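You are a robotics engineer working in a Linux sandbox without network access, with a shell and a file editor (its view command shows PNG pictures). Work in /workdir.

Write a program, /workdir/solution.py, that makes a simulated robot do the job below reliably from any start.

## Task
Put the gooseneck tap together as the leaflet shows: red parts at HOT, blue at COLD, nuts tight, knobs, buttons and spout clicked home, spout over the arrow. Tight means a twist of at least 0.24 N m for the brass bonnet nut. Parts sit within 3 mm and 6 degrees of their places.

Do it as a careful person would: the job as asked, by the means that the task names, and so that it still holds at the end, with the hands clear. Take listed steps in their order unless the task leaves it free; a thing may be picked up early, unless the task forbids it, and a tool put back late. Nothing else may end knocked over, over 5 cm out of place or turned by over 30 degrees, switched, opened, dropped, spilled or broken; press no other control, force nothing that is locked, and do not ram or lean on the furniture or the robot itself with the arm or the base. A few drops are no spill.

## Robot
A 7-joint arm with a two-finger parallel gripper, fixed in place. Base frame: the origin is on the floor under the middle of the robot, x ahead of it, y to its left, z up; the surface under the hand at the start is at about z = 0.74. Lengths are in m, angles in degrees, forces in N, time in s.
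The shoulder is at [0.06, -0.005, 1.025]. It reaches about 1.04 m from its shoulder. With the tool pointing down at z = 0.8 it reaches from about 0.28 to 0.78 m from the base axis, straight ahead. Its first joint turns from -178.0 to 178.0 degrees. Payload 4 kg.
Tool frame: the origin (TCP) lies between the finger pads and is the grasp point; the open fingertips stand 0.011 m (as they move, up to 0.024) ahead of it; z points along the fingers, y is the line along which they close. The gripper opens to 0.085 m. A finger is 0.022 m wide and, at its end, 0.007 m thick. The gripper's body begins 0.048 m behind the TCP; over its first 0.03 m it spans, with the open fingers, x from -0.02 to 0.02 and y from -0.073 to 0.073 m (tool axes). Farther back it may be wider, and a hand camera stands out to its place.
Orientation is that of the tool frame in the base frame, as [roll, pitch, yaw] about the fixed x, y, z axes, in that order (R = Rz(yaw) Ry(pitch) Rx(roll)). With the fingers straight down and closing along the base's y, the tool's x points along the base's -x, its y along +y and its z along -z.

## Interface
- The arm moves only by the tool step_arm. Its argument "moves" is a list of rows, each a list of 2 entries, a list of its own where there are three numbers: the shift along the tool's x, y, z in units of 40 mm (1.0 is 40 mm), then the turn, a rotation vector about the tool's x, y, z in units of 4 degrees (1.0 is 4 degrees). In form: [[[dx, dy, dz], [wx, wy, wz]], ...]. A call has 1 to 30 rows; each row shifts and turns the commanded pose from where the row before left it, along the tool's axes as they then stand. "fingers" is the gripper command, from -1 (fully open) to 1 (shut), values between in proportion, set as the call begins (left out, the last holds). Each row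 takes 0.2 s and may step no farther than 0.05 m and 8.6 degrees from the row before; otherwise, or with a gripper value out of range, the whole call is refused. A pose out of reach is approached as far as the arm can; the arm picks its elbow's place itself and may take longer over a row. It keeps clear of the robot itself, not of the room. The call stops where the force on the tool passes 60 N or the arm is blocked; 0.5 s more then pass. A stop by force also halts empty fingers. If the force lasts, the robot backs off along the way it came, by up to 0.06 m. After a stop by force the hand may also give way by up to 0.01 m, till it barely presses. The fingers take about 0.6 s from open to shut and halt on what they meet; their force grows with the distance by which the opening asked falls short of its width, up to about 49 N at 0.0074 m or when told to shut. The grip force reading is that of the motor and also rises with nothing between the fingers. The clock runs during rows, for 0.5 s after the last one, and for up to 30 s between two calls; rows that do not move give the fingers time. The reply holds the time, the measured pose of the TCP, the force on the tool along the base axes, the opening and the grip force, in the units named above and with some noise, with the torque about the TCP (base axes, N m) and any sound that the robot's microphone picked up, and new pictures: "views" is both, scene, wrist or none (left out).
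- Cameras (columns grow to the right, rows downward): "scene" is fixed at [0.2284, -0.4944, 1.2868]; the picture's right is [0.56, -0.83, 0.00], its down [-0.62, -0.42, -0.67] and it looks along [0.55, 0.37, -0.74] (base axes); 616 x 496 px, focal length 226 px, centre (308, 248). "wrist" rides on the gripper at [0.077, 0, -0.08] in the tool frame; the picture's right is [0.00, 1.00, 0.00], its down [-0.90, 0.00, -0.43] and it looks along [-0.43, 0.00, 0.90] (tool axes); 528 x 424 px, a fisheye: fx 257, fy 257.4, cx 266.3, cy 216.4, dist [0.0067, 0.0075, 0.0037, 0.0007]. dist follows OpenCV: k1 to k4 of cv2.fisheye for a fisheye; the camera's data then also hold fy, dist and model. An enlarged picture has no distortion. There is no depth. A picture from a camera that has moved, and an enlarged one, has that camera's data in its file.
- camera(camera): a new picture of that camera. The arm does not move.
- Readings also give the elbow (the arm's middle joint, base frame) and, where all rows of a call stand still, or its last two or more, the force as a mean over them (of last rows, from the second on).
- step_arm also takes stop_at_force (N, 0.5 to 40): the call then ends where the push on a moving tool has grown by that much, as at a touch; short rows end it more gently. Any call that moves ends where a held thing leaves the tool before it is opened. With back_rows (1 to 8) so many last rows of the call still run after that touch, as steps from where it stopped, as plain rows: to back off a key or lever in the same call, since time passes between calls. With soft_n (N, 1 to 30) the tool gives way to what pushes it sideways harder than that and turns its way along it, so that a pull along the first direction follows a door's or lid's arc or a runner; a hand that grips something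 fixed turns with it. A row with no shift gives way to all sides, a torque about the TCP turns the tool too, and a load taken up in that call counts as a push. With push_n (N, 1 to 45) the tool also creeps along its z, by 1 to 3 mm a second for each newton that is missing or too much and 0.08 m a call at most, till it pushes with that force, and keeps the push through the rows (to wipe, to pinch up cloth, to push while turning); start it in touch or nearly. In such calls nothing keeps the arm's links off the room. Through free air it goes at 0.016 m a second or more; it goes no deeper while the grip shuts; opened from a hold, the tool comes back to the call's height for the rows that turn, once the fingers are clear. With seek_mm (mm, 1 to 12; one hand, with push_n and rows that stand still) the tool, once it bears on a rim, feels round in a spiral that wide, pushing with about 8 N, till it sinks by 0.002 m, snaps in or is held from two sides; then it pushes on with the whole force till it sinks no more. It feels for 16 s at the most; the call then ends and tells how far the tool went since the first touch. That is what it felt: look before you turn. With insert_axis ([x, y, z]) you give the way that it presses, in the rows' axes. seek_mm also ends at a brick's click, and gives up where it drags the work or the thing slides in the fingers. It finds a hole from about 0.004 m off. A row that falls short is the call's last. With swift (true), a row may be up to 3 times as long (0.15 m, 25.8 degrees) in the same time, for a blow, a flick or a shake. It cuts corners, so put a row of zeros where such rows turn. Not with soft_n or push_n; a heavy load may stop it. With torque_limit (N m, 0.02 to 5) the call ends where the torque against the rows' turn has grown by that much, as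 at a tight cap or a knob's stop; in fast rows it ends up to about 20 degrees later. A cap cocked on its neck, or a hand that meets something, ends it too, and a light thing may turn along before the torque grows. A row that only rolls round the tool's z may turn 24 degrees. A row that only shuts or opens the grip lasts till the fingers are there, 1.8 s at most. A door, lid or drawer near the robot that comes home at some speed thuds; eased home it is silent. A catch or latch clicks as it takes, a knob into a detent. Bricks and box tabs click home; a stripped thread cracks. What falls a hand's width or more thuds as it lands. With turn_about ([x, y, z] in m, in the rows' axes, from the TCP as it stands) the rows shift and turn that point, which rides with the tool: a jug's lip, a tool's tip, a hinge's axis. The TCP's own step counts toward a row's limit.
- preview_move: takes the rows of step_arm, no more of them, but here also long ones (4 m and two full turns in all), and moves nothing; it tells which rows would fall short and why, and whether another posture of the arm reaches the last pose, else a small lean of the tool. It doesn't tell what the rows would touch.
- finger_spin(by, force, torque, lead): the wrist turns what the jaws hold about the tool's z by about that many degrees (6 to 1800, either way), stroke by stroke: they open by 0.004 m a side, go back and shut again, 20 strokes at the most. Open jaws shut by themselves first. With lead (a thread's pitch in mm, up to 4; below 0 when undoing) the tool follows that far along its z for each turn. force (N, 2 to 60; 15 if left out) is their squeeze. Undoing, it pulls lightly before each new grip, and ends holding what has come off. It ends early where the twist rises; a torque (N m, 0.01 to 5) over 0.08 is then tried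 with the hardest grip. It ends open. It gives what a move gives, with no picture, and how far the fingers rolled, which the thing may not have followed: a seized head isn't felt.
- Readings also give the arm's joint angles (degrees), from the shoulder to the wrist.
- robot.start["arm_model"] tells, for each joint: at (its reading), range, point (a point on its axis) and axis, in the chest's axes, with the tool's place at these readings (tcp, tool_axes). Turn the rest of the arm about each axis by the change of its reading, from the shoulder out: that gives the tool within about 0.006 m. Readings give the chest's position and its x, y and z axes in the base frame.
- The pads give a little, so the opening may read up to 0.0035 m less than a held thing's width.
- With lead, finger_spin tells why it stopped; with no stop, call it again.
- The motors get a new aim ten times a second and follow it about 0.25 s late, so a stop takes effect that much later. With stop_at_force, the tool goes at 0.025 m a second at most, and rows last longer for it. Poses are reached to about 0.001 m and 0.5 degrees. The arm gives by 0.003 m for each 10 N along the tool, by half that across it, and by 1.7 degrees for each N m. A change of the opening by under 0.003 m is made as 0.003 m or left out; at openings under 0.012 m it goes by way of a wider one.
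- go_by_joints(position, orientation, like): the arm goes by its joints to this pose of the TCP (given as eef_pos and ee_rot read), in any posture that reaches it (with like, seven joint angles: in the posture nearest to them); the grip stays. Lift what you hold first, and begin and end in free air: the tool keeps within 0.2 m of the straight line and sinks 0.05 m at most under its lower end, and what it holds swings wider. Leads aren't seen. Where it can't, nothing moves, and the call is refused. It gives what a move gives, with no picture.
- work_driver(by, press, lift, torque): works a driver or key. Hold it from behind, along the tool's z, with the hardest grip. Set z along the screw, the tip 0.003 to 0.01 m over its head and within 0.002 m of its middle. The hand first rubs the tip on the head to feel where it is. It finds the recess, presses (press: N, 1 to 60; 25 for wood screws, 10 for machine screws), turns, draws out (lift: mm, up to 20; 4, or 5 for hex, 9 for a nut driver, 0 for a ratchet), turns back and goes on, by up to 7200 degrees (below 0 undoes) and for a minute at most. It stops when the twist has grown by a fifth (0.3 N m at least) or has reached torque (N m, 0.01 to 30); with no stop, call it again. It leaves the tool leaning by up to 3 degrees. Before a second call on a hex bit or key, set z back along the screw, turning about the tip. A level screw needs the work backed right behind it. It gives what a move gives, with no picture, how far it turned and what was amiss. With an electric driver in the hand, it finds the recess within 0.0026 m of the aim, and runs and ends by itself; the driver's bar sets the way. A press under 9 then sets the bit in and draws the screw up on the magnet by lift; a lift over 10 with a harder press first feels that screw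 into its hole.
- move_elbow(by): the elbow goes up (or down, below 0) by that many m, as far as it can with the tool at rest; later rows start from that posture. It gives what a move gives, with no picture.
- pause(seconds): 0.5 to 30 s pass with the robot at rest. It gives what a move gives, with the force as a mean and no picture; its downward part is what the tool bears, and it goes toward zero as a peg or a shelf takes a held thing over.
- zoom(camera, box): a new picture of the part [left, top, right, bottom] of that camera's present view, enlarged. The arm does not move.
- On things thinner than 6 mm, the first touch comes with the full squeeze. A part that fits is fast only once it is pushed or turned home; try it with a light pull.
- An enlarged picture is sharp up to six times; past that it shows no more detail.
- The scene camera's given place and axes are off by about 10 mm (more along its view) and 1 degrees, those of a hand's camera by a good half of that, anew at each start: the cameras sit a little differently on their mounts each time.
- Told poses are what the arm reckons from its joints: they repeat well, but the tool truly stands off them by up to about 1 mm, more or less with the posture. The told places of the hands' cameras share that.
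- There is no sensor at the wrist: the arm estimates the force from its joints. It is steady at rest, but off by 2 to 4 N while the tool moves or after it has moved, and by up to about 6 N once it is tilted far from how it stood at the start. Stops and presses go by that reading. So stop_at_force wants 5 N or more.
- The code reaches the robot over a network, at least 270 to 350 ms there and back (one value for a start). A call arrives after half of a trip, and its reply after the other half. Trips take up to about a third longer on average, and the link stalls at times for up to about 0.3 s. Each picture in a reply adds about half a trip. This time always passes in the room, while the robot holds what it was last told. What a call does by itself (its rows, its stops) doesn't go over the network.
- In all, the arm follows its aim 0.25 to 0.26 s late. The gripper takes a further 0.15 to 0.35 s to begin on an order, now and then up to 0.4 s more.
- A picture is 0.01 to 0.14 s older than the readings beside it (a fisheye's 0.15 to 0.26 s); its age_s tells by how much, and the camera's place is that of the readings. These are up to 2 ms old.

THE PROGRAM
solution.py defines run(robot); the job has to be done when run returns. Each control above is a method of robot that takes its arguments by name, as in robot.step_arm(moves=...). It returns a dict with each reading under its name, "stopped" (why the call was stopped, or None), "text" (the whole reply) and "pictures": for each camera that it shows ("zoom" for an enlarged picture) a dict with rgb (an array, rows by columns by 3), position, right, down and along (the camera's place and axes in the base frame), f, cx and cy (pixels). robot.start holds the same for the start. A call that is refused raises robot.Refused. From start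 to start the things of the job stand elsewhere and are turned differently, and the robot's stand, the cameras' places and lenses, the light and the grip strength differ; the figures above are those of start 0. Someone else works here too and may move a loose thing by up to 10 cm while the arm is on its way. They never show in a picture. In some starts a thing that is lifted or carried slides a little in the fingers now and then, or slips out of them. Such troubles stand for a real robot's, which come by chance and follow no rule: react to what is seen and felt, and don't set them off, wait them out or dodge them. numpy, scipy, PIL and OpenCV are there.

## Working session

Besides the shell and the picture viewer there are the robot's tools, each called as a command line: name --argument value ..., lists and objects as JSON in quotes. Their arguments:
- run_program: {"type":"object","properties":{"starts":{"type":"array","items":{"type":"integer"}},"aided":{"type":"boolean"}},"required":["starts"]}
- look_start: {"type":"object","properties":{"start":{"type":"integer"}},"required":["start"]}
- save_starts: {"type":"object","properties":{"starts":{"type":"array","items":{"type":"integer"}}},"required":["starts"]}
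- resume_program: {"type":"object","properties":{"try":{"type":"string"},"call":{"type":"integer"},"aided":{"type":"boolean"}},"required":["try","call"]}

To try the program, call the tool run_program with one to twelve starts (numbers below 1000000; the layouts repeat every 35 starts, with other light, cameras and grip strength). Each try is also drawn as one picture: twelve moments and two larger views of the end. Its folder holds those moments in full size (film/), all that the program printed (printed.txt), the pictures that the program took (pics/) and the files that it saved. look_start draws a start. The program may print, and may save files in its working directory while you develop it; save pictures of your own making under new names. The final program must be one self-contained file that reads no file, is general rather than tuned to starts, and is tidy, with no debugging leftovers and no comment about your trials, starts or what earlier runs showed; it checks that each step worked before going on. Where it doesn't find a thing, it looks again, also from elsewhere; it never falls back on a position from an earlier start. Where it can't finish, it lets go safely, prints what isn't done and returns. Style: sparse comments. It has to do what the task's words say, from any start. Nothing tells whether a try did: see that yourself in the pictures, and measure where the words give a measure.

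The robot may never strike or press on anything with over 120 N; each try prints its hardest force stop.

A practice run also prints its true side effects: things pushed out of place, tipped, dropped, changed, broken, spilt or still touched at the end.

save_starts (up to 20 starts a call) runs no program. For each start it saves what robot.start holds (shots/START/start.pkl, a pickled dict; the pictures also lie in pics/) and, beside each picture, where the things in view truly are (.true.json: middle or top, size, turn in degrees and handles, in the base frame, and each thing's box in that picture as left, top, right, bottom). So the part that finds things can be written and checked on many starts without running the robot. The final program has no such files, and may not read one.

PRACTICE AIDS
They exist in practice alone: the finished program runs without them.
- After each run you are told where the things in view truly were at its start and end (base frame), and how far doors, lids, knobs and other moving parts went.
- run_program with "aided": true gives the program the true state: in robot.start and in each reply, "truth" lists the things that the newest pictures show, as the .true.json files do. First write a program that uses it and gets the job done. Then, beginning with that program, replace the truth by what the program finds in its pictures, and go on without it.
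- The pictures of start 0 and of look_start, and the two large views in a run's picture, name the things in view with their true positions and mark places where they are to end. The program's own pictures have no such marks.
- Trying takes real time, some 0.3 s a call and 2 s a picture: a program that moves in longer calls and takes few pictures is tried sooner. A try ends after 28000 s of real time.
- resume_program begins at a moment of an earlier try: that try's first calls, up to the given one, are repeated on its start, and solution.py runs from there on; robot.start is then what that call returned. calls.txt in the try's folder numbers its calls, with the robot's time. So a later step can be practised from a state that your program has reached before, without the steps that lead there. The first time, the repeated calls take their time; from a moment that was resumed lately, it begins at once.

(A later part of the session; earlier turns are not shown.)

View /workdir/tmp/ends_032.png

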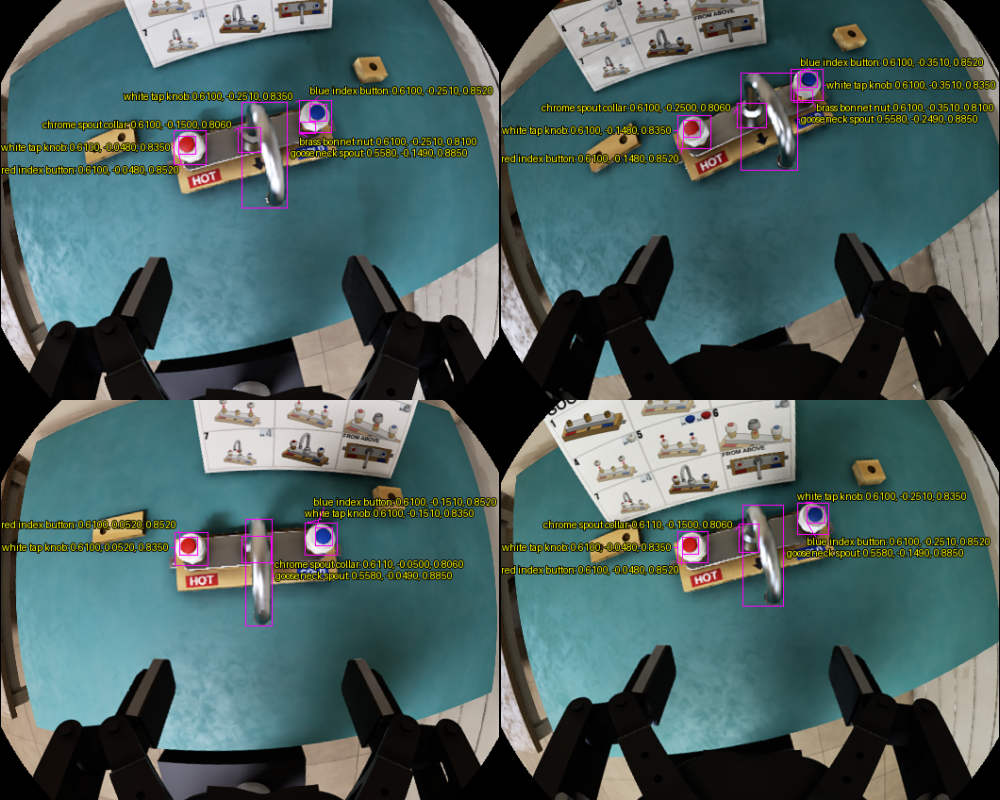

